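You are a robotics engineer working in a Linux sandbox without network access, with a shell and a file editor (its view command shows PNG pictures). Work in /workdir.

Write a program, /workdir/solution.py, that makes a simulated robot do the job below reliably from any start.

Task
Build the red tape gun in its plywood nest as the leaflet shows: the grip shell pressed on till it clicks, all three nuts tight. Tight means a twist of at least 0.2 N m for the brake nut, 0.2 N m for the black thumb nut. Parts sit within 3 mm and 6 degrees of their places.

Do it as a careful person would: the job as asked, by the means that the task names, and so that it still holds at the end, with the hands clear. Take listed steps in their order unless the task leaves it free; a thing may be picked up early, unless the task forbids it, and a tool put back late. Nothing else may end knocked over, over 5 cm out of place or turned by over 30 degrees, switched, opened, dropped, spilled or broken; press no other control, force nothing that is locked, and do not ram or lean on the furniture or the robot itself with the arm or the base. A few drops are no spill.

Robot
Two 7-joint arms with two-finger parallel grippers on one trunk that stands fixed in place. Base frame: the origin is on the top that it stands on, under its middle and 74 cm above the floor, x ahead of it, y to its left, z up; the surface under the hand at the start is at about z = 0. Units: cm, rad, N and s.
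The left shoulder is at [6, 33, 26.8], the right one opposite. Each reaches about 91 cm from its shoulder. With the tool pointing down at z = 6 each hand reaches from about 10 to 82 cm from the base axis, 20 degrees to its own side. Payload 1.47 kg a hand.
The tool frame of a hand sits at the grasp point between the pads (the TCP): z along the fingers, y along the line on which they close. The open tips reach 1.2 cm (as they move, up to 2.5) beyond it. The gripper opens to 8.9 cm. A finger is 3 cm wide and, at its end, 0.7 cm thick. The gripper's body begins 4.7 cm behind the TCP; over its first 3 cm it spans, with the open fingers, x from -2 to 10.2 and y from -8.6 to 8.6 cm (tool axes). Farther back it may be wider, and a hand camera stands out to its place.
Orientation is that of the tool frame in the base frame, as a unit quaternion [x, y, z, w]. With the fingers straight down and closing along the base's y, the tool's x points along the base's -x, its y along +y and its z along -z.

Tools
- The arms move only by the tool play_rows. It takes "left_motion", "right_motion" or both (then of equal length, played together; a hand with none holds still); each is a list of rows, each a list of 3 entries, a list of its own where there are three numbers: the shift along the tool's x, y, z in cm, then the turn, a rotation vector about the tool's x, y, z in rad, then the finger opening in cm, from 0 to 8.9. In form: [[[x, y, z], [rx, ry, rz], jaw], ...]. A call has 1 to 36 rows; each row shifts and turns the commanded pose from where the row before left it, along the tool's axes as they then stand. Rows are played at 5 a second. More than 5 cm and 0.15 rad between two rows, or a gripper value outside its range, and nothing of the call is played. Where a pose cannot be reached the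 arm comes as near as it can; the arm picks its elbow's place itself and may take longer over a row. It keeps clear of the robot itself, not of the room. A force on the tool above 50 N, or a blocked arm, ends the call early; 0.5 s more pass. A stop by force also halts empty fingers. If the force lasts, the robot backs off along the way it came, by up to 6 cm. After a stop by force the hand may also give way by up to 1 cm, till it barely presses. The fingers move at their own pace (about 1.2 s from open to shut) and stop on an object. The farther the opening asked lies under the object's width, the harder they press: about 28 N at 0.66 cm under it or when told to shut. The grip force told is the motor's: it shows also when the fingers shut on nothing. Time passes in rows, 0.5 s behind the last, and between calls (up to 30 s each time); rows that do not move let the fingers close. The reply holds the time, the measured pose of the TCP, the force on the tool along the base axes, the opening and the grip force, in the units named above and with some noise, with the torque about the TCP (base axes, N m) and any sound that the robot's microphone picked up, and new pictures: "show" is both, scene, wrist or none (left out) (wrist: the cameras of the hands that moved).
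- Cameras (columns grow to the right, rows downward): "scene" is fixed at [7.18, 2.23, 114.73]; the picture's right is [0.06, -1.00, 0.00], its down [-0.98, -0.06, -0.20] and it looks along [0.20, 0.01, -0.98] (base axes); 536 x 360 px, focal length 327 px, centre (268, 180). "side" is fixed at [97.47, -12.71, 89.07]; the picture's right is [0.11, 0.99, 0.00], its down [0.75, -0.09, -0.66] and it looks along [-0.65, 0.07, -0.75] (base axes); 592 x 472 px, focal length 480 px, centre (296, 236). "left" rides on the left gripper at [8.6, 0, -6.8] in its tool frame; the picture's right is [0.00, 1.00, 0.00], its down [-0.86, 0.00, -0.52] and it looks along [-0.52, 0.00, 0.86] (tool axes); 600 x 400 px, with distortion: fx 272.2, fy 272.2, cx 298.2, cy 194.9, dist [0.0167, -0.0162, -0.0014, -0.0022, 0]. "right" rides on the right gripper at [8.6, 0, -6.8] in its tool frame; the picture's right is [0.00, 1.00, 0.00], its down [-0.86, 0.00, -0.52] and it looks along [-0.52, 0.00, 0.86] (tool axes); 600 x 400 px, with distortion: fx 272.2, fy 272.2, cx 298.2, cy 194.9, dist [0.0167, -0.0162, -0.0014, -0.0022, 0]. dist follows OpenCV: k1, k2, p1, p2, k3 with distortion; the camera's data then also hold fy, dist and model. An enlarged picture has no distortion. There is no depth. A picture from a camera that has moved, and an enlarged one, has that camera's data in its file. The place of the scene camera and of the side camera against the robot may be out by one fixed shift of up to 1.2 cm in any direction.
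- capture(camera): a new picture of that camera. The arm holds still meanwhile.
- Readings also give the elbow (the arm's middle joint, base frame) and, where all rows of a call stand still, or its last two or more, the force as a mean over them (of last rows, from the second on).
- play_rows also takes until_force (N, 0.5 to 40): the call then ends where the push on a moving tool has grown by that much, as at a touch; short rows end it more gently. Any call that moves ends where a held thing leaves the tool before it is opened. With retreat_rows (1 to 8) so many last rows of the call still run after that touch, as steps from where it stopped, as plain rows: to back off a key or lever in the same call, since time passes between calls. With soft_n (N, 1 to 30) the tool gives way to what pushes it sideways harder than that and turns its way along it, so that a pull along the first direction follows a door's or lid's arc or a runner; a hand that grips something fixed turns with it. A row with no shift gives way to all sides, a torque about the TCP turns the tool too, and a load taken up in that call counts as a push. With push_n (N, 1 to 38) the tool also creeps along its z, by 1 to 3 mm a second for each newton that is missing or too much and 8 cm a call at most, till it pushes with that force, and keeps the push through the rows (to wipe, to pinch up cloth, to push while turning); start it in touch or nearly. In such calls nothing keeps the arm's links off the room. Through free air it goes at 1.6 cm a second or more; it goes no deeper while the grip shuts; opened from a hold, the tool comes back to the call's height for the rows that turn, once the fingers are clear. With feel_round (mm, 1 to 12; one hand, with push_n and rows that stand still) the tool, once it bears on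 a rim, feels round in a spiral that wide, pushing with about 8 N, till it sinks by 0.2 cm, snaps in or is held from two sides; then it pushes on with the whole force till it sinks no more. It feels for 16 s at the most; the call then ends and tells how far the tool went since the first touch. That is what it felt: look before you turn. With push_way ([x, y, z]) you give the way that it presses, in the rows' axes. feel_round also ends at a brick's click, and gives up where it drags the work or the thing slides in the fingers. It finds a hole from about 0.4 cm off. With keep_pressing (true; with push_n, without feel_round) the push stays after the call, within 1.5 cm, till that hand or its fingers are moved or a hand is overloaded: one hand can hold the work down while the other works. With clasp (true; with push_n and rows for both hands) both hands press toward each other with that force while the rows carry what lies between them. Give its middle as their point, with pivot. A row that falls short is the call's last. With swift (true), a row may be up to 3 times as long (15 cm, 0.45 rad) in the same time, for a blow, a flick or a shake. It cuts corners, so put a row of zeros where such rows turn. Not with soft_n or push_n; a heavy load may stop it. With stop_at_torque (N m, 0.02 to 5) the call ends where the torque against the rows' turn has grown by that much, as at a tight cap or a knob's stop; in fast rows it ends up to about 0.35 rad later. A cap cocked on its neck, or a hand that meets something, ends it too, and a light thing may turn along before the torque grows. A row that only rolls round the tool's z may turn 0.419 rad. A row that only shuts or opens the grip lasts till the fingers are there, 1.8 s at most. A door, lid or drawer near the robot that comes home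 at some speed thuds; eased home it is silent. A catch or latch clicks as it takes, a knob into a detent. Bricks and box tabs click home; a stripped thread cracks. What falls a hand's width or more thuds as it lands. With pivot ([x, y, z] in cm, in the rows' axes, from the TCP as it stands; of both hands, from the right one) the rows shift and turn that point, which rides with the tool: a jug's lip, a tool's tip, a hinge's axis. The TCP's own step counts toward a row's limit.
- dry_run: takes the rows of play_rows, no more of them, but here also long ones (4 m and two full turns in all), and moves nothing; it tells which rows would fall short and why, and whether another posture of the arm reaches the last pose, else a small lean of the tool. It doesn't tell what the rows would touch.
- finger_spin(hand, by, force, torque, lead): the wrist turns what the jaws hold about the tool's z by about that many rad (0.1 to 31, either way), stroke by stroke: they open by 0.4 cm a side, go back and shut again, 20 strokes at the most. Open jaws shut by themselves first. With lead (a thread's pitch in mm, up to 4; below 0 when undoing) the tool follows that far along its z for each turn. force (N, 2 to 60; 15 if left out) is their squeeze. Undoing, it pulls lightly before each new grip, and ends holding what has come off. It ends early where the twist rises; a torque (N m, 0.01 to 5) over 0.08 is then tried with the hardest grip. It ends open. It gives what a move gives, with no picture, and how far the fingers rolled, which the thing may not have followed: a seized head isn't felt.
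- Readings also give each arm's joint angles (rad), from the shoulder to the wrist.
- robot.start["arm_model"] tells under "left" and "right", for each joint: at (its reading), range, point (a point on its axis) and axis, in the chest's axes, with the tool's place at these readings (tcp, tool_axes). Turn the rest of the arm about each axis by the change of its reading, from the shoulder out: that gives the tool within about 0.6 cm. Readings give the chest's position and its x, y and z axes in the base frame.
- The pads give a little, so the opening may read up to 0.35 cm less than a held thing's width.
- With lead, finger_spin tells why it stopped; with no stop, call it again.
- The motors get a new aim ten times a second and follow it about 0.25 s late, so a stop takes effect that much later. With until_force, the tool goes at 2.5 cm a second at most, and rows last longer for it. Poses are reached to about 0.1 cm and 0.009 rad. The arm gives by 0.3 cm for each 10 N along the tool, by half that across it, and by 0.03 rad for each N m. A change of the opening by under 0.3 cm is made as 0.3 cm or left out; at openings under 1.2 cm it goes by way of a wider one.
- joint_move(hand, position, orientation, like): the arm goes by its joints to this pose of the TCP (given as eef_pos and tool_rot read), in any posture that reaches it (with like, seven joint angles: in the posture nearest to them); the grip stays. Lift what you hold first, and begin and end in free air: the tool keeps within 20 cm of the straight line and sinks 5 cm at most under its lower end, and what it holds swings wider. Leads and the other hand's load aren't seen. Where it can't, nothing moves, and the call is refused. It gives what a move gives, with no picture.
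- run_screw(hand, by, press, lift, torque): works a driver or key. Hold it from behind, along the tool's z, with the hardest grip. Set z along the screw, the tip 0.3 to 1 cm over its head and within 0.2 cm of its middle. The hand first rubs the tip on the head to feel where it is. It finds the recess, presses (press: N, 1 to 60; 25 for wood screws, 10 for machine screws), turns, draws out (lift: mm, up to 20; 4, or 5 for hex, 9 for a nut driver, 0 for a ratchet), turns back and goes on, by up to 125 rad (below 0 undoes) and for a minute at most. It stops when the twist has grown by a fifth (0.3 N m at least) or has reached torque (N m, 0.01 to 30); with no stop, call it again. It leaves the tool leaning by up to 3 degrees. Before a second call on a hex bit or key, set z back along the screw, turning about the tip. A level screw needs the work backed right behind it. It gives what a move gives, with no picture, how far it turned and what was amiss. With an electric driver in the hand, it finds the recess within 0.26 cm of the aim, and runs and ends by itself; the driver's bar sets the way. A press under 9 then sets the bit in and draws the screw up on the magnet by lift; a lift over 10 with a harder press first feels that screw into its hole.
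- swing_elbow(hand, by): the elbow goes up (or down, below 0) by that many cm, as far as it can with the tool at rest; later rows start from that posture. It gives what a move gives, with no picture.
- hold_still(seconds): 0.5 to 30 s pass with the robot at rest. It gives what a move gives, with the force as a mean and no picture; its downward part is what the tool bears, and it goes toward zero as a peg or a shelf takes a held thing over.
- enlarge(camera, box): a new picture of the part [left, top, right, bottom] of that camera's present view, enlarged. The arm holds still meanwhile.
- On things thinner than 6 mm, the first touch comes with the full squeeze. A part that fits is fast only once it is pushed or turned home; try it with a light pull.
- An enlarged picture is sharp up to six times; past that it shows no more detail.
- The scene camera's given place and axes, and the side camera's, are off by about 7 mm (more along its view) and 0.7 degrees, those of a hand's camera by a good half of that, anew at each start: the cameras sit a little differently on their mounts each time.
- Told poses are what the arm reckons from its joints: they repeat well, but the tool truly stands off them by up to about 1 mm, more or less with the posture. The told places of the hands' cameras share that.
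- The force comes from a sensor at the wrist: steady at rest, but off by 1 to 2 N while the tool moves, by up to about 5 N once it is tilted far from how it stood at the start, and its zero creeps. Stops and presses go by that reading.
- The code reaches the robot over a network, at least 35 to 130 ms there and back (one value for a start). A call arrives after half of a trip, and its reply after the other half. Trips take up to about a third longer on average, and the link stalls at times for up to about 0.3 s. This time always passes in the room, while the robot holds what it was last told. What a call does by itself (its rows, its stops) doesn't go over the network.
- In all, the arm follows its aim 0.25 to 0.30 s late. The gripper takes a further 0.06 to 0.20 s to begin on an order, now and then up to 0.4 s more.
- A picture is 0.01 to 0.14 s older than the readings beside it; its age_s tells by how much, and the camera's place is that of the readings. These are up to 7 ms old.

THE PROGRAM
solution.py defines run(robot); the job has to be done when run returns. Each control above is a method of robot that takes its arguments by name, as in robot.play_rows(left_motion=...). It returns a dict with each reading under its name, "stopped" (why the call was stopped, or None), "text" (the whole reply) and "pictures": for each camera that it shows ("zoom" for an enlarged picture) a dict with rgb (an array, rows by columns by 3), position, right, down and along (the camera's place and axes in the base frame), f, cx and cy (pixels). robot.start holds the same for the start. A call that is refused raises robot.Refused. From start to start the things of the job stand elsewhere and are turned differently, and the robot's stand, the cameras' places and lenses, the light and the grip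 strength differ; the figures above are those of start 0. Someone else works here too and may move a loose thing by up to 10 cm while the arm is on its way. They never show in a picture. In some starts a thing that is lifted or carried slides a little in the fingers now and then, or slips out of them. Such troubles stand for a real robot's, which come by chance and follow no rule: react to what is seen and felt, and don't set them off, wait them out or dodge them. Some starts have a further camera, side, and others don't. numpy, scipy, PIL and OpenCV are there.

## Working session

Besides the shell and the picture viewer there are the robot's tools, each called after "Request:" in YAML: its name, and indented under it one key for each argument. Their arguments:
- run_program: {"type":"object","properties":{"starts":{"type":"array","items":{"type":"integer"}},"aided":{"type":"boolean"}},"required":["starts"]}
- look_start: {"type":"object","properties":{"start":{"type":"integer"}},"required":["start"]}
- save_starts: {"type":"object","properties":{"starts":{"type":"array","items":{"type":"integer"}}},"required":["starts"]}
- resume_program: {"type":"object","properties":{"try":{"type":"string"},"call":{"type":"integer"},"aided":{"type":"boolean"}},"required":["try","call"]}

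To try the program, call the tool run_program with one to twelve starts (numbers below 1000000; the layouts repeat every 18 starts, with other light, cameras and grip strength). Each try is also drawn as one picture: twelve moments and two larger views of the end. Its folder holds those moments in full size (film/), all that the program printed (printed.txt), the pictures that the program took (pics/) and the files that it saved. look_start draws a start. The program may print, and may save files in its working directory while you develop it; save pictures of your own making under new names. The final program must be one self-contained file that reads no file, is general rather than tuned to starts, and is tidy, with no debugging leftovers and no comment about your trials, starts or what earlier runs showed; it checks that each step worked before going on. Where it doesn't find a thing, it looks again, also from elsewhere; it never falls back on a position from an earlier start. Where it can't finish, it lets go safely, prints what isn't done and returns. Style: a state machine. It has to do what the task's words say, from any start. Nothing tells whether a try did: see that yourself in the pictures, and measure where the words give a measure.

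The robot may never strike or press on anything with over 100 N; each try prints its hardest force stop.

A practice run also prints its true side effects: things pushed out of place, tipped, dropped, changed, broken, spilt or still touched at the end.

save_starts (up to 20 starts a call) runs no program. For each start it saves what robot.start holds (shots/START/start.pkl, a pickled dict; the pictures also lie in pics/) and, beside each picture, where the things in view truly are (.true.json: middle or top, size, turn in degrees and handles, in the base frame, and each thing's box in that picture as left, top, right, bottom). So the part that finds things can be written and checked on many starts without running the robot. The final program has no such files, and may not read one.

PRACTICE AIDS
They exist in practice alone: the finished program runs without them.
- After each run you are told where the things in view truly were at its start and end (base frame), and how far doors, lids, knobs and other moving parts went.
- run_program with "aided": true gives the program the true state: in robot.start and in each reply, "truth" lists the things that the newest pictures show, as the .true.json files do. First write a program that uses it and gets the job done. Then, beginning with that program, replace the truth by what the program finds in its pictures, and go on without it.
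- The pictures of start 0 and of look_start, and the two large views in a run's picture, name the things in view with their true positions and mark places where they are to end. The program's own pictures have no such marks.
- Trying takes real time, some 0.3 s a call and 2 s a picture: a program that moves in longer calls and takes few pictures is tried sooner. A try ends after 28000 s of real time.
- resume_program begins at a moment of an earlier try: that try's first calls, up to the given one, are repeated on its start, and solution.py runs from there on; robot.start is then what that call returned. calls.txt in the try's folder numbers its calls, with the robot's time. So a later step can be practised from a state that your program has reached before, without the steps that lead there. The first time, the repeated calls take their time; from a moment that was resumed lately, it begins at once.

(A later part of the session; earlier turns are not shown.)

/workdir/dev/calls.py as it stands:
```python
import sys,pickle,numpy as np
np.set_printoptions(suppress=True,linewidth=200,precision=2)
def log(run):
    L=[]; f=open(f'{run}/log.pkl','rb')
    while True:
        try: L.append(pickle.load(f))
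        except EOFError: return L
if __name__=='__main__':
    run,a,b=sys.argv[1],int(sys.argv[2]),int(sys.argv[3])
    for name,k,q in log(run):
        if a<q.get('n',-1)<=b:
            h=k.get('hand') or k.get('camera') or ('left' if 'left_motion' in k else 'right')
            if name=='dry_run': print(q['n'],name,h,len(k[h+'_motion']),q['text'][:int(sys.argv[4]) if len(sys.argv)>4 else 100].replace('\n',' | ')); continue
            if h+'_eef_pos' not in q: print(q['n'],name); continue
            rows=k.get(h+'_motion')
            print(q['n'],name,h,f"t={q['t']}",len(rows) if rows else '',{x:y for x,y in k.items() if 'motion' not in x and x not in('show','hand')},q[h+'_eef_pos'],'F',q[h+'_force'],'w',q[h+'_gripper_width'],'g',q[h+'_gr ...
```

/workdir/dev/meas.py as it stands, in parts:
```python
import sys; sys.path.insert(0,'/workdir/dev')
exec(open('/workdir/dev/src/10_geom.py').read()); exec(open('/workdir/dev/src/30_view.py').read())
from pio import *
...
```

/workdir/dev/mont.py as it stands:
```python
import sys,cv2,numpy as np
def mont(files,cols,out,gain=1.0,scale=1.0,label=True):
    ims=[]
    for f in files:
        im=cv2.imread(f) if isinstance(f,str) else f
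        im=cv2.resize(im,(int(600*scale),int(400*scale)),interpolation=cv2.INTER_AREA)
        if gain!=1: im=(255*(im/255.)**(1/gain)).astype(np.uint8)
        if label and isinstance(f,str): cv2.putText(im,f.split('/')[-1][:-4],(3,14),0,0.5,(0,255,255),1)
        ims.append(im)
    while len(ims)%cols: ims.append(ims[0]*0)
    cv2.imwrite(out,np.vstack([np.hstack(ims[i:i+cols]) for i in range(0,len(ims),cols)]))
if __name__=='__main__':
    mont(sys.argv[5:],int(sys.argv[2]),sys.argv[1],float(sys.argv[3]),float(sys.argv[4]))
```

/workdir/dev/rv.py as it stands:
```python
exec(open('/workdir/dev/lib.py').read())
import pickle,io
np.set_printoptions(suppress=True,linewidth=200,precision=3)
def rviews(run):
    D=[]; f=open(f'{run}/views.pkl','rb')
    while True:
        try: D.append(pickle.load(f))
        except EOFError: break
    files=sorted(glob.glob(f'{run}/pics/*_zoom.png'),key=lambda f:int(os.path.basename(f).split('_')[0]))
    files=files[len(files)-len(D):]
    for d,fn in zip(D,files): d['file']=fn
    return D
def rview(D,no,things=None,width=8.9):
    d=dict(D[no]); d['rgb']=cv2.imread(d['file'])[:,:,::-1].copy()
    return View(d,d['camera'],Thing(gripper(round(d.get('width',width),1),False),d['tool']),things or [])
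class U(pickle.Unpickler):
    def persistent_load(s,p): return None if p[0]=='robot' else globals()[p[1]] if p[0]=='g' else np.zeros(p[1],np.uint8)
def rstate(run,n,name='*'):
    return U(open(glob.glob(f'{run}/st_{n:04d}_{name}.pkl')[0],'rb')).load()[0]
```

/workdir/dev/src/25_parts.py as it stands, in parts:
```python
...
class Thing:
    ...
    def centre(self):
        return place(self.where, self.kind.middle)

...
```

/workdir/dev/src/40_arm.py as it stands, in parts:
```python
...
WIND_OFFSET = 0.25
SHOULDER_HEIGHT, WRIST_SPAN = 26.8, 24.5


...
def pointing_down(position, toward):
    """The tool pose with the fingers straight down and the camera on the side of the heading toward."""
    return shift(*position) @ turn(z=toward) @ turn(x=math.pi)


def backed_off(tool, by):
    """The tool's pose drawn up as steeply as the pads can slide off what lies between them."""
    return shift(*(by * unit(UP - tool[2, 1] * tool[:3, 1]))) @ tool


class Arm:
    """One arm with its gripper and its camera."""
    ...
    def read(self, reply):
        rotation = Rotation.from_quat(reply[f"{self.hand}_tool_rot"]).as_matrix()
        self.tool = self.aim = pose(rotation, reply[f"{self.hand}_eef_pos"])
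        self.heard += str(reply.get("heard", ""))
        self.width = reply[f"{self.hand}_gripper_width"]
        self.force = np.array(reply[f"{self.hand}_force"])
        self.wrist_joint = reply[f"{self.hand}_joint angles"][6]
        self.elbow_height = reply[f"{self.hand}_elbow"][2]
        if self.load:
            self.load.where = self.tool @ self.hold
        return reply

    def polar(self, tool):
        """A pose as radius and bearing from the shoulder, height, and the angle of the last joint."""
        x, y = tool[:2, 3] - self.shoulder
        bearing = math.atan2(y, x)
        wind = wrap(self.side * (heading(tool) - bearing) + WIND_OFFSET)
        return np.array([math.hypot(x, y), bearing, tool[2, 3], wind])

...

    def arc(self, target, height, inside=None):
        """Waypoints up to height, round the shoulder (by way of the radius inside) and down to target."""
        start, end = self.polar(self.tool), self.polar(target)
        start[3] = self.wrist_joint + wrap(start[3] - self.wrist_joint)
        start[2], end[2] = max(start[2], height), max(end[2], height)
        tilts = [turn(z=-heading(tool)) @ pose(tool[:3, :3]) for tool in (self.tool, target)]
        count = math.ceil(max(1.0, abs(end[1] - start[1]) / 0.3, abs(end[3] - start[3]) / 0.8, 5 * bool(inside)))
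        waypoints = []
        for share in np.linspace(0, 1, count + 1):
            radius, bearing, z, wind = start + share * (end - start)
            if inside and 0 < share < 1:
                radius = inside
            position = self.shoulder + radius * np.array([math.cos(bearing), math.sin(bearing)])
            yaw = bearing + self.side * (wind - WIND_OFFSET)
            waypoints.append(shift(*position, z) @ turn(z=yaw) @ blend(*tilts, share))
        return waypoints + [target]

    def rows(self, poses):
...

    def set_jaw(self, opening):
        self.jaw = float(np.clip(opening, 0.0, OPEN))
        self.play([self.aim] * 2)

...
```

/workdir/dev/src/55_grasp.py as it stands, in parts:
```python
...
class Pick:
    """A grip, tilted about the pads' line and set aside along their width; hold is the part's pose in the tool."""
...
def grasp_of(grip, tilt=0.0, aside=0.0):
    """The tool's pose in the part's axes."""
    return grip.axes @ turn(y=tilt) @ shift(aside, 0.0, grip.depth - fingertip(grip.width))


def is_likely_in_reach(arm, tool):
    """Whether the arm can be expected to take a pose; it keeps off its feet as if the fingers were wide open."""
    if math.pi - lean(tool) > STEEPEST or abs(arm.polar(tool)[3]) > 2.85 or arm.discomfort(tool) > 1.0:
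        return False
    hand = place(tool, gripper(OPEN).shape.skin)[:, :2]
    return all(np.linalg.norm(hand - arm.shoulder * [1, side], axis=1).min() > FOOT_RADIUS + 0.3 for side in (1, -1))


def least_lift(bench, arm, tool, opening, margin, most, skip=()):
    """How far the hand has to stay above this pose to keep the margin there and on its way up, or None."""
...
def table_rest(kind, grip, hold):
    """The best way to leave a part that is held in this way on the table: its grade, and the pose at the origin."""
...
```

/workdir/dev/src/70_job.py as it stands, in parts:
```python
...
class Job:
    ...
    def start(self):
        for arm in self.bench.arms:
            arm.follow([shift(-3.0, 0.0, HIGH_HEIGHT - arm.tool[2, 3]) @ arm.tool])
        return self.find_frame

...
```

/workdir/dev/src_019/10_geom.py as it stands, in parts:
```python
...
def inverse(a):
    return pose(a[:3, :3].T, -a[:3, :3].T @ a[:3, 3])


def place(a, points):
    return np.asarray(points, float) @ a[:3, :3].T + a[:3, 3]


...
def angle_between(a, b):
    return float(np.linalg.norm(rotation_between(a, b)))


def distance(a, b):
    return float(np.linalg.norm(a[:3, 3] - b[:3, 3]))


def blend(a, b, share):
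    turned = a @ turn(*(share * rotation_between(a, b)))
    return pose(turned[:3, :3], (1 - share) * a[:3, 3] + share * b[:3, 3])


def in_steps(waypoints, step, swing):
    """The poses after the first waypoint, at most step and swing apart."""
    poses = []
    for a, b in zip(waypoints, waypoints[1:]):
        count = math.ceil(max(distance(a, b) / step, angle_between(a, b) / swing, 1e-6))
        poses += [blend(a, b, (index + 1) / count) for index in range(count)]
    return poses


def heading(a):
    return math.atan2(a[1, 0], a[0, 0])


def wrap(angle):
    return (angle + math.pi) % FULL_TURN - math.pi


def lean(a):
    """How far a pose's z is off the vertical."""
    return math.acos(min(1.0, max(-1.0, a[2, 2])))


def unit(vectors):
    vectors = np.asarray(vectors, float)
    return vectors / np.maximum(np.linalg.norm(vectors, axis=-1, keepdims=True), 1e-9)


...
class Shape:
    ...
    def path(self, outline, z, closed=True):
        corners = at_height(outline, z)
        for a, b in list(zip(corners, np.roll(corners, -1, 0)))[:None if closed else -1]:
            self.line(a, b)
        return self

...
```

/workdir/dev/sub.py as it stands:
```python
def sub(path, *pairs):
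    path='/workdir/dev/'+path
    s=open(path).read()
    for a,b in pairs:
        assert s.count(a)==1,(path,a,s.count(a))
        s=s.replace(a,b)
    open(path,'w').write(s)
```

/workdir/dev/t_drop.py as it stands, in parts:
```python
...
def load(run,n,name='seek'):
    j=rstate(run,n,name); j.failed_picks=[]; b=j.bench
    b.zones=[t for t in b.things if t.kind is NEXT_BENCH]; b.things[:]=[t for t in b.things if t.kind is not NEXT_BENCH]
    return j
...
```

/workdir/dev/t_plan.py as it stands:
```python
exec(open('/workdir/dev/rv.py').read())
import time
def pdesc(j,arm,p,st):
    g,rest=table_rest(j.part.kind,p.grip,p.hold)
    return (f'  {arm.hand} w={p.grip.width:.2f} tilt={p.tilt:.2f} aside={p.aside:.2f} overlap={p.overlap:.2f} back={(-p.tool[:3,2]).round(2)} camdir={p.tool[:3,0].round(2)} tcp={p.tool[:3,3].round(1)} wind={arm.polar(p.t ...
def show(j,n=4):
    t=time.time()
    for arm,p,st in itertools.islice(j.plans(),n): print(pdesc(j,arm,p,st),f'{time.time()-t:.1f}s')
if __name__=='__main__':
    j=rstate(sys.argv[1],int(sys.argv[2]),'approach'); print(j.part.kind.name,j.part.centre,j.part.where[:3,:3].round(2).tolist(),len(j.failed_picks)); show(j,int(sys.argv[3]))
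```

View /workdir/runs/023_start7/film.png

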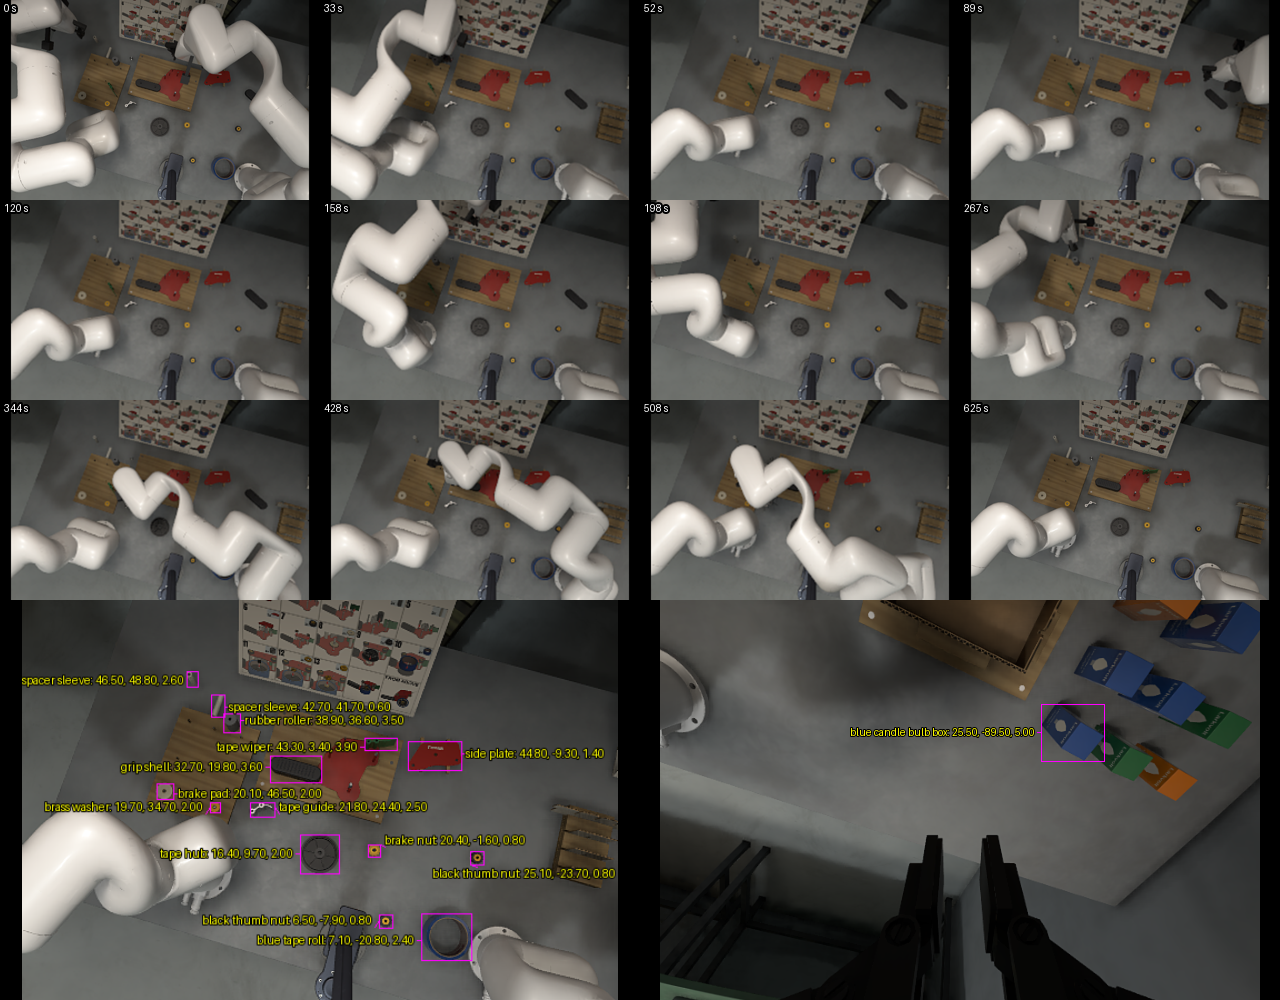

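```bash
cd /workdir && grep -n -A22 "approach tape wiper" runs/020_start8/out.txt | cut -c1-200 | head -40; cat > /tmp/t16.py <<'E'
exec(open('/workdir/dev/t_plan.py').read().split("if __name__")[0])
j=rstate('runs/023_start16',258,'approach'); part=j.part; b=j.bench
print(part.where.round(2), [ (t.kind.name,t.centre.round(1)) for t in b.things if np.linalg.norm(t.centre-part.centre)<25], heading(j.finder.board.where))
for arm in b.arms[:1]:
  for grip in part.kind.grips:
    ups=(part.where@grip.axes)[2,:3]
    if abs(ups[1])>0.55 or grip.width<6: continue
    for slope in (0.3,-0.3,0.6,-0.6,0.8,-0.8,1,-1):
      for aside in (-2,-1,0,1,2):
        tilt=math.atan2(-ups[0],-ups[2])+slope
        tool=part.where@grasp_of(grip,tilt,aside); pick=Pick(grip,tilt,aside,tool,inverse(tool)@part.where)
        g=table_rest(part.kind,grip,pick.hold)[0]
        if g>1: continue
        r=is_likely_in_reach(arm,backed_off(tool,1.0))
        l=least_lift(b,arm,tool,pick.opening,0.12,3.0)
        ov=None
        if l is not None: pick.tool=backed_off(tool,l); pick.hold=inverse(pick.tool)@part.where; ov=pick.overlap
        print(f'w={grip.width:.2f} stag={grip.stagger:.2f} slope={slope} tilt={tilt:.2f} aside={aside} grade={g} reach={r} lift={l} overlap={ov} back={(-tool[:3,2]).round(2)} cam={tool[:3,0].round(2)}')
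E
python /tmp/t16.py | head -90
```

```text
66:[268 t=522.8 cpu=116] approach tape wiper
67-   pick left w=6.80 tilt=-0.55 aside=0.00 overlap=1.54 tcp=[38.4 54.5  3.5] -> set_down
68-[270 t=529.9 cpu=117] locate tape wiper
69-   fit tape wiper v67 s=0.58 d=[ 0.07  0.01 -0.05] r=[ 0.     0.001 -0.004]
70-   fit tape wiper v68 s=0.60 d=[ 0.02 -0.04 -0.03] r=[-0.    -0.    -0.002]
71-[273 t=531.2 cpu=118] grasp tape wiper
72-[277 t=537.7 cpu=118] set_down tape wiper
73-   fit tape wiper v69 s=0.64 d=[ 0.09 -0.06  0.14] r=[ 0.013 -0.014 -0.024]
74-   fit tape wiper v69 s=0.73 d=[-0.07 -0.03  0.29] r=[ 0.023  0.049 -0.02 ]
75-   mv l to z=5.96 err=[-0.01 -0.04 -0.09] rot=[0.002 0.002 0.001] F=[-0.1  0.2  0.1] w=6.75 
76-   mv l to z=4.36 err=[ 0.08 -0.02  0.11] rot=[0.002 0.002 0.001] F=[-0.1  0.2  0.9] w=6.75 TOUCH
77-   mv l to z=11.47 err=[-0.04  0.04 -0.03] rot=[0. 0. 0.] F=[-0.3  0.2  0.1] w=7.52 
78:[283 t=550.0 cpu=118] approach tape wiper
79-   pick left w=1.10 tilt=0.00 aside=0.00 overlap=2.00 tcp=[49.2 18.   5.5] -> carry
80-[285 t=554.3 cpu=118] locate tape wiper
81-   fit tape wiper v70 s=0.68 d=[ 0.16  0.   -0.01] r=[ 0.001 -0.001  0.006]
82-   fit tape wiper v71 s=0.64 d=[ 0.04  0.   -0.01] r=[-0.001 -0.001  0.   ]
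83-[288 t=555.5 cpu=118] grasp tape wiper
84-[292 t=562.3 cpu=118] carry tape wiper
85-[294 t=570.1 cpu=118] align tape wiper
86-   fit tape wiper v72 s=0.47 d=[0.   0.   0.01] r=[-0.005  0.005  0.003]
87-   fit tape wiper v72 s=0.48 d=[-0.02  0.    0.04] r=[-0.007  0.007  0.003]
88-   fit frame v72 s=0.74 d=[ 0.06 -0.    0.01] r=[ 0.001 -0.     0.004]
89-   fit tape wiper v74 s=0.47 d=[-0.   -0.    0.01] r=[-0.004  0.005  0.003]
90-   fit tape wiper v74 s=0.47 d=[-0.02  0.    0.04] r=[-0.005  0.007  0.003]
91-   fit frame v74 s=0.74 d=[ 0.02 -0.01  0.01] r=[ 0.002 -0.    -0.   ]
92-[301 t=573.8 cpu=118] engage tape wiper
93-   mv l to z=10.01 err=[ 0.01 -0.01  0.03] rot=[-0.002  0.002  0.001] F=[0.  0.1 0.2] w=1.03 
94-   fit tape wiper v76 s=0.45 d=[0.   0.   0.01] r=[-0.004  0.005  0.003]
95-   fit tape wiper v76 s=0.46 d=[-0.01  0.    0.03] r=[-0.005  0.007  0.003]
96-[303 t=576.0 cpu=118] lower tape wiper
97-   mv l to z=6.86 err=[-0.01 -0.02  0.  ] rot=[-0.001  0.001  0.   ] F=[-0.4 -0.1  0.7] w=1.03 
98-[304 t=579.2 cpu=118] let_go tape wiper
99-[306 t=582.2 cpu=118] inspect tape wiper
100-   fit tape wiper v77 s=0.67 d=[-0.02  0.08  0.03] r=[0.022] all: 0.67@0.0 0.67@0.0 0.21@1.9 0.21@0.8 0.19@1.3 0.18@2.3
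[[ 0.52  0.24  0.82 41.87]
 [ 0.84 -0.01 -0.54 30.87]
 [-0.12  0.97 -0.21  1.84]
 [ 0.    0.    0.    1.  ]] [('peg board', array([31.6, 33.2,  1.1])), ('tape wiper', array([45.4, 31.9,  1. ])), ('brake pad', array([23.6, 39.6,  1.9])), ('brass washer', array([23. , 27.8,  1.9])), ('spacer sleeve', array([43. , 15.8,  2.6])), ('rubber roller', array([52.7, 35.8,  2.5])), ('tape guide', array([27.5, 32.6,  3.5]))] -0.05294281014643884
w=6.67 stag=1.26 slope=0.6 tilt=-1.19 aside=-2 grade=1 reach=True lift=None overlap=None back=[ 0.62 -0.05  0.78] cam=[-0.63  0.56  0.54]
w=6.67 stag=1.26 slope=0.6 tilt=-1.19 aside=-1 grade=1 reach=True lift=None overlap=None back=[ 0.62 -0.05  0.78] cam=[-0.63  0.56  0.54]
w=6.67 stag=1.26 slope=0.6 tilt=-1.19 aside=0 grade=1 reach=True lift=None overlap=None back=[ 0.62 -0.05  0.78] cam=[-0.63  0.56  0.54]
w=6.67 stag=1.26 slope=0.6 tilt=-1.19 aside=1 grade=1 reach=True lift=None overlap=None back=[ 0.62 -0.05  0.78] cam=[-0.63  0.56  0.54]
w=6.67 stag=1.26 slope=0.6 tilt=-1.19 aside=2 grade=1 reach=True lift=None overlap=None back=[ 0.62 -0.05  0.78] cam=[-0.63  0.56  0.54]
w=6.67 stag=1.26 slope=0.8 tilt=-0.99 aside=-2 grade=1 reach=True lift=None overlap=None back=[ 0.73 -0.16  0.66] cam=[-0.5   0.54  0.68]
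w=6.67 stag=1.26 slope=0.8 tilt=-0.99 aside=-1 grade=1 reach=True lift=None overlap=None back=[ 0.73 -0.16  0.66] cam=[-0.5   0.54  0.68]
w=6.67 stag=1.26 slope=0.8 tilt=-0.99 aside=0 grade=1 reach=True lift=None overlap=None back=[ 0.73 -0.16  0.66] cam=[-0.5   0.54  0.68]
w=6.67 stag=1.26 slope=0.8 tilt=-0.99 aside=1 grade=1 reach=True lift=None overlap=None back=[ 0.73 -0.16  0.66] cam=[-0.5   0.54  0.68]
w=6.67 stag=1.26 slope=0.8 tilt=-0.99 aside=2 grade=1 reach=True lift=None overlap=None back=[ 0.73 -0.16  0.66] cam=[-0.5   0.54  0.68]
w=6.67 stag=1.26 slope=1 tilt=-0.79 aside=-2 grade=0 reach=False lift=None overlap=None back=[ 0.82 -0.26  0.51] cam=[-0.34  0.49  0.8 ]
w=6.67 stag=1.26 slope=1 tilt=-0.79 aside=-1 grade=0 reach=False lift=None overlap=None back=[ 0.82 -0.26  0.51] cam=[-0.34  0.49  0.8 ]
w=6.67 stag=1.26 slope=1 tilt=-0.79 aside=0 grade=0 reach=False lift=None overlap=None back=[ 0.82 -0.26  0.51] cam=[-0.34  0.49  0.8 ]
w=6.67 stag=1.26 slope=1 tilt=-0.79 aside=1 grade=1 reach=False lift=None overlap=None back=[ 0.82 -0.26  0.51] cam=[-0.34  0.49  0.8 ]
w=6.67 stag=1.26 slope=1 tilt=-0.79 aside=2 grade=1 reach=False lift=None overlap=None back=[ 0.82 -0.26  0.51] cam=[-0.34  0.49  0.8 ]
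w=6.67 stag=1.26 slope=-0.6 tilt=1.19 aside=-2 grade=1 reach=True lift=None overlap=None back=[ 0.62 -0.05  0.78] cam=[ 0.63 -0.56 -0.54]
w=6.67 stag=1.26 slope=-0.6 tilt=1.19 aside=-1 grade=1 reach=True lift=None overlap=None back=[ 0.62 -0.05  0.78] cam=[ 0.63 -0.56 -0.54]
w=6.67 stag=1.26 slope=-0.6 tilt=1.19 aside=0 grade=1 reach=True lift=None overlap=None back=[ 0.62 -0.05  0.78] cam=[ 0.63 -0.56 -0.54]
w=6.67 stag=1.26 slope=-0.6 tilt=1.19 aside=1 grade=1 reach=True lift=None overlap=None back=[ 0.62 -0.05  0.78] cam=[ 0.63 -0.56 -0.54]
w=6.67 stag=1.26 slope=-0.6 tilt=1.19 aside=2 grade=1 reach=True lift=None overlap=None back=[ 0.62 -0.05  0.78] cam=[ 0.63 -0.56 -0.54]
w=6.67 stag=1.26 slope=-0.8 tilt=0.99 aside=-2 grade=0 reach=True lift=None overlap=None back=[ 0.73 -0.16  0.66] cam=[ 0.5  -0.54 -0.68]
w=6.67 stag=1.26 slope=-0.8 tilt=0.99 aside=-1 grade=0 reach=True lift=None overlap=None back=[ 0.73 -0.16  0.66] cam=[ 0.5  -0.54 -0.68]
w=6.67 stag=1.26 slope=-0.8 tilt=0.99 aside=0 grade=0 reach=True lift=None overlap=None back=[ 0.73 -0.16  0.66] cam=[ 0.5  -0.54 -0.68]
w=6.67 stag=1.26 slope=-0.8 tilt=0.99 aside=1 grade=0 reach=True lift=None overlap=None back=[ 0.73 -0.16  0.66] cam=[ 0.5  -0.54 -0.68]
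w=6.67 stag=1.26 slope=-0.8 tilt=0.99 aside=2 grade=0 reach=True lift=None overlap=None back=[ 0.73 -0.16  0.66] cam=[ 0.5  -0.54 -0.68]
w=6.67 stag=1.26 slope=-1 tilt=0.79 aside=-2 grade=0 reach=False lift=None overlap=None back=[ 0.82 -0.26  0.51] cam=[ 0.34 -0.49 -0.8 ]
w=6.67 stag=1.26 slope=-1 tilt=0.79 aside=-1 grade=0 reach=False lift=None overlap=None back=[ 0.82 -0.26  0.51] cam=[ 0.34 -0.49 -0.8 ]
w=6.67 stag=1.26 slope=-1 tilt=0.79 aside=0 grade=0 reach=False lift=None overlap=None back=[ 0.82 -0.26  0.51] cam=[ 0.34 -0.49 -0.8 ]
w=6.67 stag=1.26 slope=-1 tilt=0.79 aside=1 grade=0 reach=False lift=None overlap=None back=[ 0.82 -0.26  0.51] cam=[ 0.34 -0.49 -0.8 ]
w=6.67 stag=1.26 slope=-1 tilt=0.79 aside=2 grade=0 reach=False lift=None overlap=None back=[ 0.82 -0.26  0.51] cam=[ 0.34 -0.49 -0.8 ]
w=6.80 stag=0.04 slope=0.6 tilt=-1.18 aside=-2 grade=1 reach=True lift=None overlap=None back=[ 0.53 -0.21  0.82] cam=[-0.66  0.49  0.56]
w=6.80 stag=0.04 slope=0.6 tilt=-1.18 aside=-1 grade=1 reach=True lift=None overlap=None back=[ 0.53 -0.21  0.82] cam=[-0.66  0.49  0.56]
w=6.80 stag=0.04 slope=0.6 tilt=-1.18 aside=0 grade=1 reach=True lift=None overlap=None back=[ 0.53 -0.21  0.82] cam=[-0.66  0.49  0.56]
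w=6.80 stag=0.04 slope=0.8 tilt=-0.98 aside=-2 grade=1 reach=True lift=None overlap=None back=[ 0.65 -0.31  0.69] cam=[-0.55  0.44  0.71]
w=6.80 stag=0.04 slope=0.8 tilt=-0.98 aside=-1 grade=1 reach=True lift=None overlap=None back=[ 0.65 -0.31  0.69] cam=[-0.55  0.44  0.71]
w=6.80 stag=0.04 slope=0.8 tilt=-0.98 aside=0 grade=1 reach=True lift=None overlap=None back=[ 0.65 -0.31  0.69] cam=[-0.55  0.44  0.71]
w=6.80 stag=0.04 slope=0.8 tilt=-0.98 aside=1 grade=1 reach=True lift=None overlap=None back=[ 0.65 -0.31  0.69] cam=[-0.55  0.44  0.71]
w=6.80 stag=0.04 slope=0.8 tilt=-0.98 aside=2 grade=1 reach=True lift=None overlap=None back=[ 0.65 -0.31  0.69] cam=[-0.55  0.44  0.71]
w=6.80 stag=0.04 slope=1 tilt=-0.78 aside=-2 grade=0 reach=True lift=None overlap=None back=[ 0.75 -0.39  0.54] cam=[-0.4   0.37  0.84]
w=6.80 stag=0.04 slope=1 tilt=-0.78 aside=-1 grade=0 reach=True lift=None overlap=None back=[ 0.75 -0.39  0.54] cam=[-0.4   0.37  0.84]
w=6.80 stag=0.04 slope=1 tilt=-0.78 aside=0 grade=0 reach=True lift=None overlap=None back=[ 0.75 -0.39  0.54] cam=[-0.4   0.37  0.84]
w=6.80 stag=0.04 slope=1 tilt=-0.78 aside=1 grade=1 reach=True lift=None overlap=None back=[ 0.75 -0.39  0.54] cam=[-0.4   0.37  0.84]
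w=6.80 stag=0.04 slope=1 tilt=-0.78 aside=2 grade=1 reach=True lift=None overlap=None back=[ 0.75 -0.39  0.54] cam=[-0.4   0.37  0.84]
w=6.80 stag=0.04 slope=-0.6 tilt=1.18 aside=-2 grade=1 reach=True lift=None overlap=None back=[ 0.53 -0.21  0.82] cam=[ 0.66 -0.49 -0.56]
w=6.80 stag=0.04 slope=-0.6 tilt=1.18 aside=-1 grade=1 reach=True lift=None overlap=None back=[ 0.53 -0.21  0.82] cam=[ 0.66 -0.49 -0.56]
w=6.80 stag=0.04 slope=-0.6 tilt=1.18 aside=0 grade=1 reach=True lift=None overlap=None back=[ 0.53 -0.21  0.82] cam=[ 0.66 -0.49 -0.56]
w=6.80 stag=0.04 slope=-0.6 tilt=1.18 aside=1 grade=1 reach=True lift=None overlap=None back=[ 0.53 -0.21  0.82] cam=[ 0.66 -0.49 -0.56]
w=6.80 stag=0.04 slope=-0.6 tilt=1.18 aside=2 grade=1 reach=True lift=None overlap=None back=[ 0.53 -0.21  0.82] cam=[ 0.66 -0.49 -0.56]
w=6.80 stag=0.04 slope=-0.8 tilt=0.98 aside=-2 grade=0 reach=True lift=None overlap=None back=[ 0.65 -0.31  0.69] cam=[ 0.55 -0.44 -0.71]
w=6.80 stag=0.04 slope=-0.8 tilt=0.98 aside=-1 grade=0 reach=True lift=None overlap=None back=[ 0.65 -0.31  0.69] cam=[ 0.55 -0.44 -0.71]
w=6.80 stag=0.04 slope=-0.8 tilt=0.98 aside=0 grade=0 reach=True lift=None overlap=None back=[ 0.65 -0.31  0.69] cam=[ 0.55 -0.44 -0.71]
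w=6.80 stag=0.04 slope=-0.8 tilt=0.98 aside=1 grade=0 reach=True lift=None overlap=None back=[ 0.65 -0.31  0.69] cam=[ 0.55 -0.44 -0.71]
w=6.80 stag=0.04 slope=-0.8 tilt=0.98 aside=2 grade=0 reach=True lift=None overlap=None back=[ 0.65 -0.31  0.69] cam=[ 0.55 -0.44 -0.71]
w=6.80 stag=0.04 slope=-1 tilt=0.78 aside=-2 grade=0 reach=True lift=None overlap=None back=[ 0.75 -0.39  0.54] cam=[ 0.4  -0.37 -0.84]
w=6.80 stag=0.04 slope=-1 tilt=0.78 aside=-1 grade=0 reach=True lift=None overlap=None back=[ 0.75 -0.39  0.54] cam=[ 0.4  -0.37 -0.84]
w=6.80 stag=0.04 slope=-1 tilt=0.78 aside=0 grade=0 reach=True lift=None overlap=None back=[ 0.75 -0.39  0.54] cam=[ 0.4  -0.37 -0.84]
w=6.80 stag=0.04 slope=-1 tilt=0.78 aside=1 grade=0 reach=True lift=None overlap=None back=[ 0.75 -0.39  0.54] cam=[ 0.4  -0.37 -0.84]
w=6.80 stag=0.04 slope=-1 tilt=0.78 aside=2 grade=0 reach=True lift=None overlap=None back=[ 0.75 -0.39  0.54] cam=[ 0.4  -0.37 -0.84]
w=6.68 stag=-1.19 slope=0.6 tilt=-1.18 aside=-2 grade=1 reach=False lift=None overlap=None back=[ 0.43 -0.37  0.82] cam=[-0.71  0.43  0.56]
w=6.68 stag=-1.19 slope=0.6 tilt=-1.18 aside=-1 grade=1 reach=False lift=None overlap=None back=[ 0.43 -0.37  0.82] cam=[-0.71  0.43  0.56]
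w=6.68 stag=-1.19 slope=0.6 tilt=-1.18 aside=0 grade=1 reach=False lift=None overlap=None back=[ 0.43 -0.37  0.82] cam=[-0.71  0.43  0.56]
w=6.68 stag=-1.19 slope=0.6 tilt=-1.18 aside=1 grade=1 reach=False lift=None overlap=None back=[ 0.43 -0.37  0.82] cam=[-0.71  0.43  0.56]
w=6.68 stag=-1.19 slope=0.6 tilt=-1.18 aside=2 grade=1 reach=False lift=None overlap=None back=[ 0.43 -0.37  0.82] cam=[-0.71  0.43  0.56]
w=6.68 stag=-1.19 slope=0.8 tilt=-0.98 aside=-2 grade=1 reach=False lift=None overlap=None back=[ 0.56 -0.45  0.69] cam=[-0.61  0.35  0.72]
w=6.68 stag=-1.19 slope=0.8 tilt=-0.98 aside=-1 grade=1 reach=False lift=None overlap=None back=[ 0.56 -0.45  0.69] cam=[-0.61  0.35  0.72]
w=6.68 stag=-1.19 slope=0.8 tilt=-0.98 aside=0 grade=1 reach=False lift=None overlap=None back=[ 0.56 -0.45  0.69] cam=[-0.61  0.35  0.72]
w=6.68 stag=-1.19 slope=0.8 tilt=-0.98 aside=1 grade=1 reach=False lift=None overlap=None back=[ 0.56 -0.45  0.69] cam=[-0.61  0.35  0.72]
w=6.68 stag=-1.19 slope=0.8 tilt=-0.98 aside=2 grade=1 reach=False lift=None overlap=None back=[ 0.56 -0.45  0.69] cam=[-0.61  0.35  0.72]
w=6.68 stag=-1.19 slope=1 tilt=-0.78 aside=-2 grade=0 reach=False lift=None overlap=None back=[ 0.67 -0.51  0.54] cam=[-0.48  0.25  0.84]
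w=6.68 stag=-1.19 slope=1 tilt=-0.78 aside=-1 grade=0 reach=False lift=None overlap=None back=[ 0.67 -0.51  0.54] cam=[-0.48  0.25  0.84]
w=6.68 stag=-1.19 slope=1 tilt=-0.78 aside=0 grade=0 reach=False lift=None overlap=None back=[ 0.67 -0.51  0.54] cam=[-0.48  0.25  0.84]
w=6.68 stag=-1.19 slope=1 tilt=-0.78 aside=1 grade=1 reach=False lift=None overlap=None back=[ 0.67 -0.51  0.54] cam=[-0.48  0.25  0.84]
w=6.68 stag=-1.19 slope=1 tilt=-0.78 aside=2 grade=1 reach=False lift=None overlap=None back=[ 0.67 -0.51  0.54] cam=[-0.48  0.25  0.84]
w=6.68 stag=-1.19 slope=-0.6 tilt=1.18 aside=-2 grade=1 reach=True lift=None overlap=None back=[ 0.43 -0.37  0.82] cam=[ 0.71 -0.43 -0.56]
w=6.68 stag=-1.19 slope=-0.6 tilt=1.18 aside=-1 grade=1 reach=True lift=None overlap=None back=[ 0.43 -0.37  0.82] cam=[ 0.71 -0.43 -0.56]
w=6.68 stag=-1.19 slope=-0.6 tilt=1.18 aside=0 grade=1 reach=True lift=None overlap=None back=[ 0.43 -0.37  0.82] cam=[ 0.71 -0.43 -0.56]
w=6.68 stag=-1.19 slope=-0.6 tilt=1.18 aside=1 grade=1 reach=True lift=None overlap=None back=[ 0.43 -0.37  0.82] cam=[ 0.71 -0.43 -0.56]
w=6.68 stag=-1.19 slope=-0.6 tilt=1.18 aside=2 grade=1 reach=True lift=None overlap=None back=[ 0.43 -0.37  0.82] cam=[ 0.71 -0.43 -0.56]
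w=6.68 stag=-1.19 slope=-0.8 tilt=0.98 aside=-2 grade=0 reach=True lift=None overlap=None back=[ 0.56 -0.45  0.69] cam=[ 0.61 -0.35 -0.72]
w=6.68 stag=-1.19 slope=-0.8 tilt=0.98 aside=-1 grade=0 reach=True lift=None overlap=None back=[ 0.56 -0.45  0.69] cam=[ 0.61 -0.35 -0.72]
w=6.68 stag=-1.19 slope=-0.8 tilt=0.98 aside=0 grade=0 reach=True lift=None overlap=None back=[ 0.56 -0.45  0.69] cam=[ 0.61 -0.35 -0.72]
w=6.68 stag=-1.19 slope=-0.8 tilt=0.98 aside=1 grade=0 reach=True lift=None overlap=None back=[ 0.56 -0.45  0.69] cam=[ 0.61 -0.35 -0.72]
w=6.68 stag=-1.19 slope=-0.8 tilt=0.98 aside=2 grade=0 reach=True lift=None overlap=None back=[ 0.56 -0.45  0.69] cam=[ 0.61 -0.35 -0.72]
w=6.68 stag=-1.19 slope=-1 tilt=0.78 aside=-2 grade=0 reach=True lift=None overlap=None back=[ 0.67 -0.51  0.54] cam=[ 0.48 -0.25 -0.84]
w=6.68 stag=-1.19 slope=-1 tilt=0.78 aside=-1 grade=0 reach=True lift=None overlap=None back=[ 0.67 -0.51  0.54] cam=[ 0.48 -0.25 -0.84]
w=6.68 stag=-1.19 slope=-1 tilt=0.78 aside=0 grade=0 reach=True lift=None overlap=None back=[ 0.67 -0.51  0.54] cam=[ 0.48 -0.25 -0.84]
```

```bash
cd /workdir && python dev/mont.py /tmp/m.png 3 1 0.8 runs/023_start16/fit_067.jpg runs/023_start16/fit_068.jpg runs/023_start16/fit_069.jpg runs/023_start16/fit_076.jpg runs/023_start16/fit_086.jpg runs/023_start16/fit_087.jpg
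```

```text
(no output)
```

View /tmp/m.png

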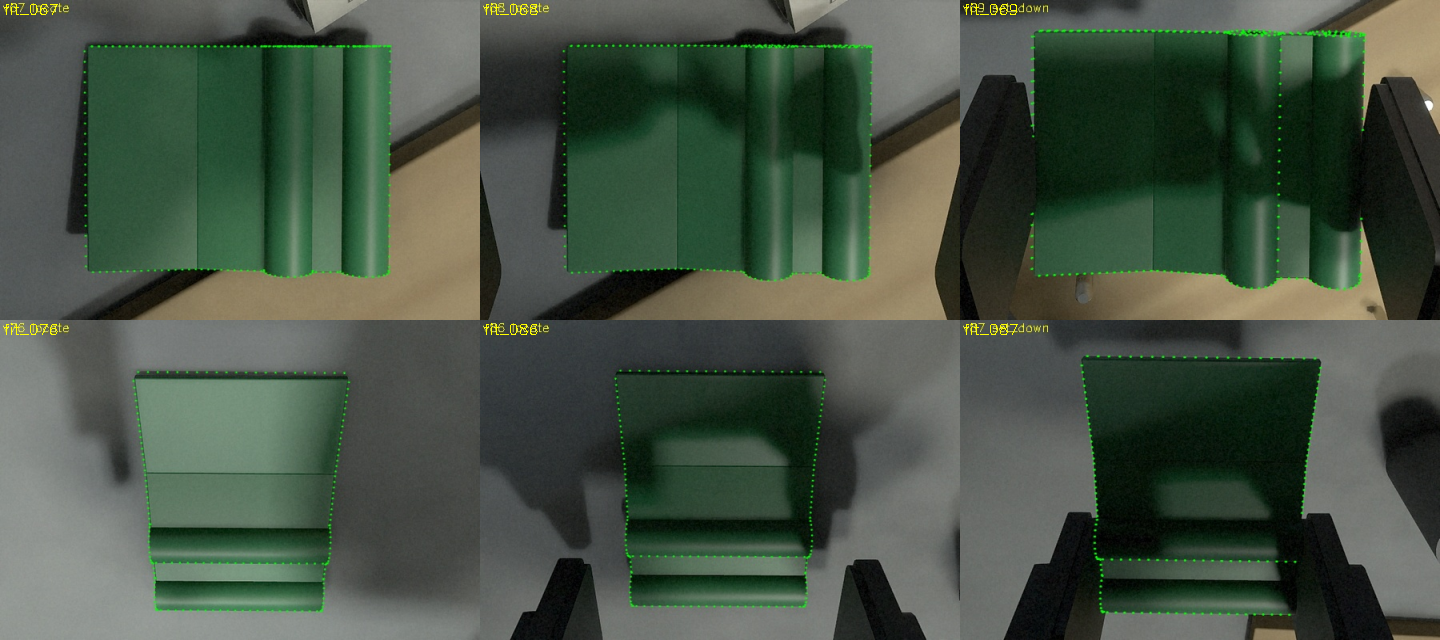

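```bash
cd /workdir && cp -r dev/src dev/src_023 && cat dev/sub.py
python - <<'E'
import os,sys
os.chdir('/workdir/dev'); sys.path.insert(0,'.')
from sub import sub
sub('src/40_arm.py',
('''SHOULDER_HEIGHT, WRIST_SPAN = 26.8, 24.5
''','''SHOULDER_HEIGHT, UPPER_ARM, FOREARM, WRIST_OFFSET, WRIST_SPAN = 26.8, 29.8, 35.1, 7.6, 24.5
FOREARM_CRANK, LEAST_BEND = 0.22, 0.25
'''),
('''        self.wrist_joint = reply[f"{self.hand}_joint angles"][6]
''','''        *_, roll, bend, self.wrist_joint = reply[f"{self.hand}_joint angles"]
        self.is_flipped = abs(roll) > math.pi / 2 and bend < 0.0
        self.wind_offset = WIND_OFFSET + math.pi * self.is_flipped
'''),
('''(heading(tool) - bearing) + WIND_OFFSET)''','''(heading(tool) - bearing) + self.wind_offset)'''),
('''    def arc(self, target''','''    def bend(self, tool):
        """About the angle of the sixth joint: where that goes through zero, the wrist may flip over."""
        wrist = place(tool, (0.0, 0.0, -WRIST_SPAN)) - (*self.shoulder, SHOULDER_HEIGHT)
        slope = math.atan2(tool[2, 2], tool[:2, 2] @ unit(wrist[:2]))
        out, up = np.linalg.norm(wrist[:2]) + WRIST_OFFSET * math.sin(slope), wrist[2] - WRIST_OFFSET * math.cos(slope)
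        span = max(FOREARM - UPPER_ARM, math.hypot(out, up))
        cosine = (FOREARM ** 2 + span ** 2 - UPPER_ARM ** 2) / (2 * FOREARM * span)
        return math.atan2(up, out) - math.acos(min(1.0, cosine)) - FOREARM_CRANK - slope

    def eased(self, tool):
        """The pose with only as much of its tilt as leaves the wrist bent."""
        tools = [blend(tool, pointing_down(tool[:3, 3], heading(tool)), share) for share in np.linspace(0, 1, 6)]
        return next((tool for tool in tools if self.bend(tool) > LEAST_BEND), tools[-1])

    def arc(self, target'''),
('''(wind - WIND_OFFSET)
''','''(wind - self.wind_offset)
'''),
('''        return waypoints + [target]
''','''        return [waypoints[0], *map(self.eased, waypoints), waypoints[-1], target]
'''),
('''    def set_jaw(self''','''    def unflip(self, tool):
        """Go to a pose in free air by the joints, which sets the wrist right."""
        _, bearing, _, _ = self.polar(tool)
        like = [-self.side * bearing, -0.15, 0.0, 1.8, 0.0, 1.5, wrap(self.side * (heading(tool) - bearing))]
        orientation = Rotation.from_matrix(tool[:3, :3]).as_quat().tolist()
        self.read(self.robot.joint_move(hand=self.hand, position=tool[:3, 3].tolist(), orientation=orientation,
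                                        like=like))

    def set_jaw(self'''))
sub('src/10_geom.py',
('''        count = math.ceil(max(distance(a, b) / step, angle_between(a, b) / swing, 1e-6))
''','''        count = math.ceil(max(distance(a, b) / step, angle_between(a, b) / swing) - 1e-6)
'''),
('''    return poses


def heading''','''    return poses or waypoints[-1:]


def heading'''))
E
cat > /tmp/tb.py <<'E'
exec(open('/workdir/dev/rv.py').read())
import sys; sys.path.insert(0,'/workdir/dev')
from calls import log
class R: pass
r=R(); r.start=pickle.load(open('/workdir/shots/0/start.pkl','rb'))
A={h:Arm(r,h) for h in('left','right')}
rows=[]
for run in ('023_start6','023_start9','023_start16','023_start7'):
  for name,k,q in log('/workdir/runs/'+run):
    if name=='play_rows':
      h='left' if 'left_motion' in k else 'right'; a=A[h]; a.read(q); J=q[h+'_joint angles']
      rows.append((a.bend(a.tool),math.atan2(math.sin(J[5])*math.cos(J[4]),math.cos(J[5])),J[4],J[5],a.is_flipped,math.pi-lean(a.tool),wrap(a.polar(a.tool)[3]-J[6])))
rows=np.array(rows); d=rows[:,0]-rows[:,1]; print(len(d),np.percentile(d,[1,10,50,90,99]))
print(rows[np.argsort(rows[:,0])[:25]].round(2)); print('flipped wind err',rows[rows[:,4]>0][:,6].round(1)); print(np.percentile(rows[:,6],[1,10,50,90,99]))
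E
python /tmp/tb.py
```

```text
def sub(path, *pairs):
    path='/workdir/dev/'+path
    s=open(path).read()
    for a,b in pairs:
        assert s.count(a)==1,(path,a,s.count(a))
        s=s.replace(a,b)
    open(path,'w').write(s)
1386 [-0.69 -0.09 -0.01 -0.    0.  ]
[[-0.84 -0.46  2.37  0.61  0.    0.8   2.5 ]
 [-0.84 -0.46  2.37  0.61  0.    0.8   2.5 ]
 [-0.79 -0.4   2.34  0.54  0.    0.8   2.49]
 [-0.57 -0.18  2.2   0.3   0.    0.8   2.42]
 [-0.21 -0.21  0.15 -0.21  0.    0.53  0.5 ]
 [-0.21 -0.2   0.14 -0.21  0.    0.53  0.49]
 [-0.18 -0.17  0.15 -0.17  0.    0.53  0.49]
 [-0.03 -0.02  0.16 -0.02  0.    0.53  0.46]
 [-0.01  0.01 -0.5   0.01  0.    0.31 -0.12]
 [-0.01  0.01 -0.5   0.01  0.    0.31 -0.12]
 [ 0.04  0.05 -0.31  0.06  0.    0.31  0.03]
 [ 0.09  0.1  -0.1   0.1   0.    0.29  0.22]
 [ 0.09  0.1  -0.1   0.1   0.    0.29  0.22]
 [ 0.15  0.16 -0.26  0.16  0.    0.29  0.1 ]
 [ 0.17  0.21  0.89  0.33  0.    0.32  1.13]
 [ 0.17  0.21  0.89  0.33  0.    0.32  1.13]
 [ 0.18  0.21  0.84  0.31  0.    0.3   0.9 ]
 [ 0.18  0.21  0.84  0.31  0.    0.3   0.9 ]
 [ 0.25  0.26  0.41  0.28  0.    0.31  0.56]
 [ 0.26  0.29  0.76  0.39  0.    0.32  1.01]
 [ 0.26  0.28  0.68  0.35  0.    0.3   0.77]
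 [ 0.27  0.29  0.64  0.36  0.    0.3   0.75]
 [ 0.28  0.3   0.74  0.4   0.    0.33  0.99]
 [ 0.3   0.31 -1.26  0.82  0.    0.3  -0.45]
 [ 0.31  0.31 -1.26  0.82  0.    0.3  -0.45]]
flipped wind err [-0.6 -0.6 -0.6 -0.6 -0.6 -0.6 -0.6 -0.6 -0.6 -0.6 -0.6 -0.6 -0.6 -0.6 -0.5 -1.  -0.8 -0.8 -0.4 -0.1 -0.8 -0.9 -0.8 -0.4]
[-0.73 -0.32  0.22  0.52  1.14]
```

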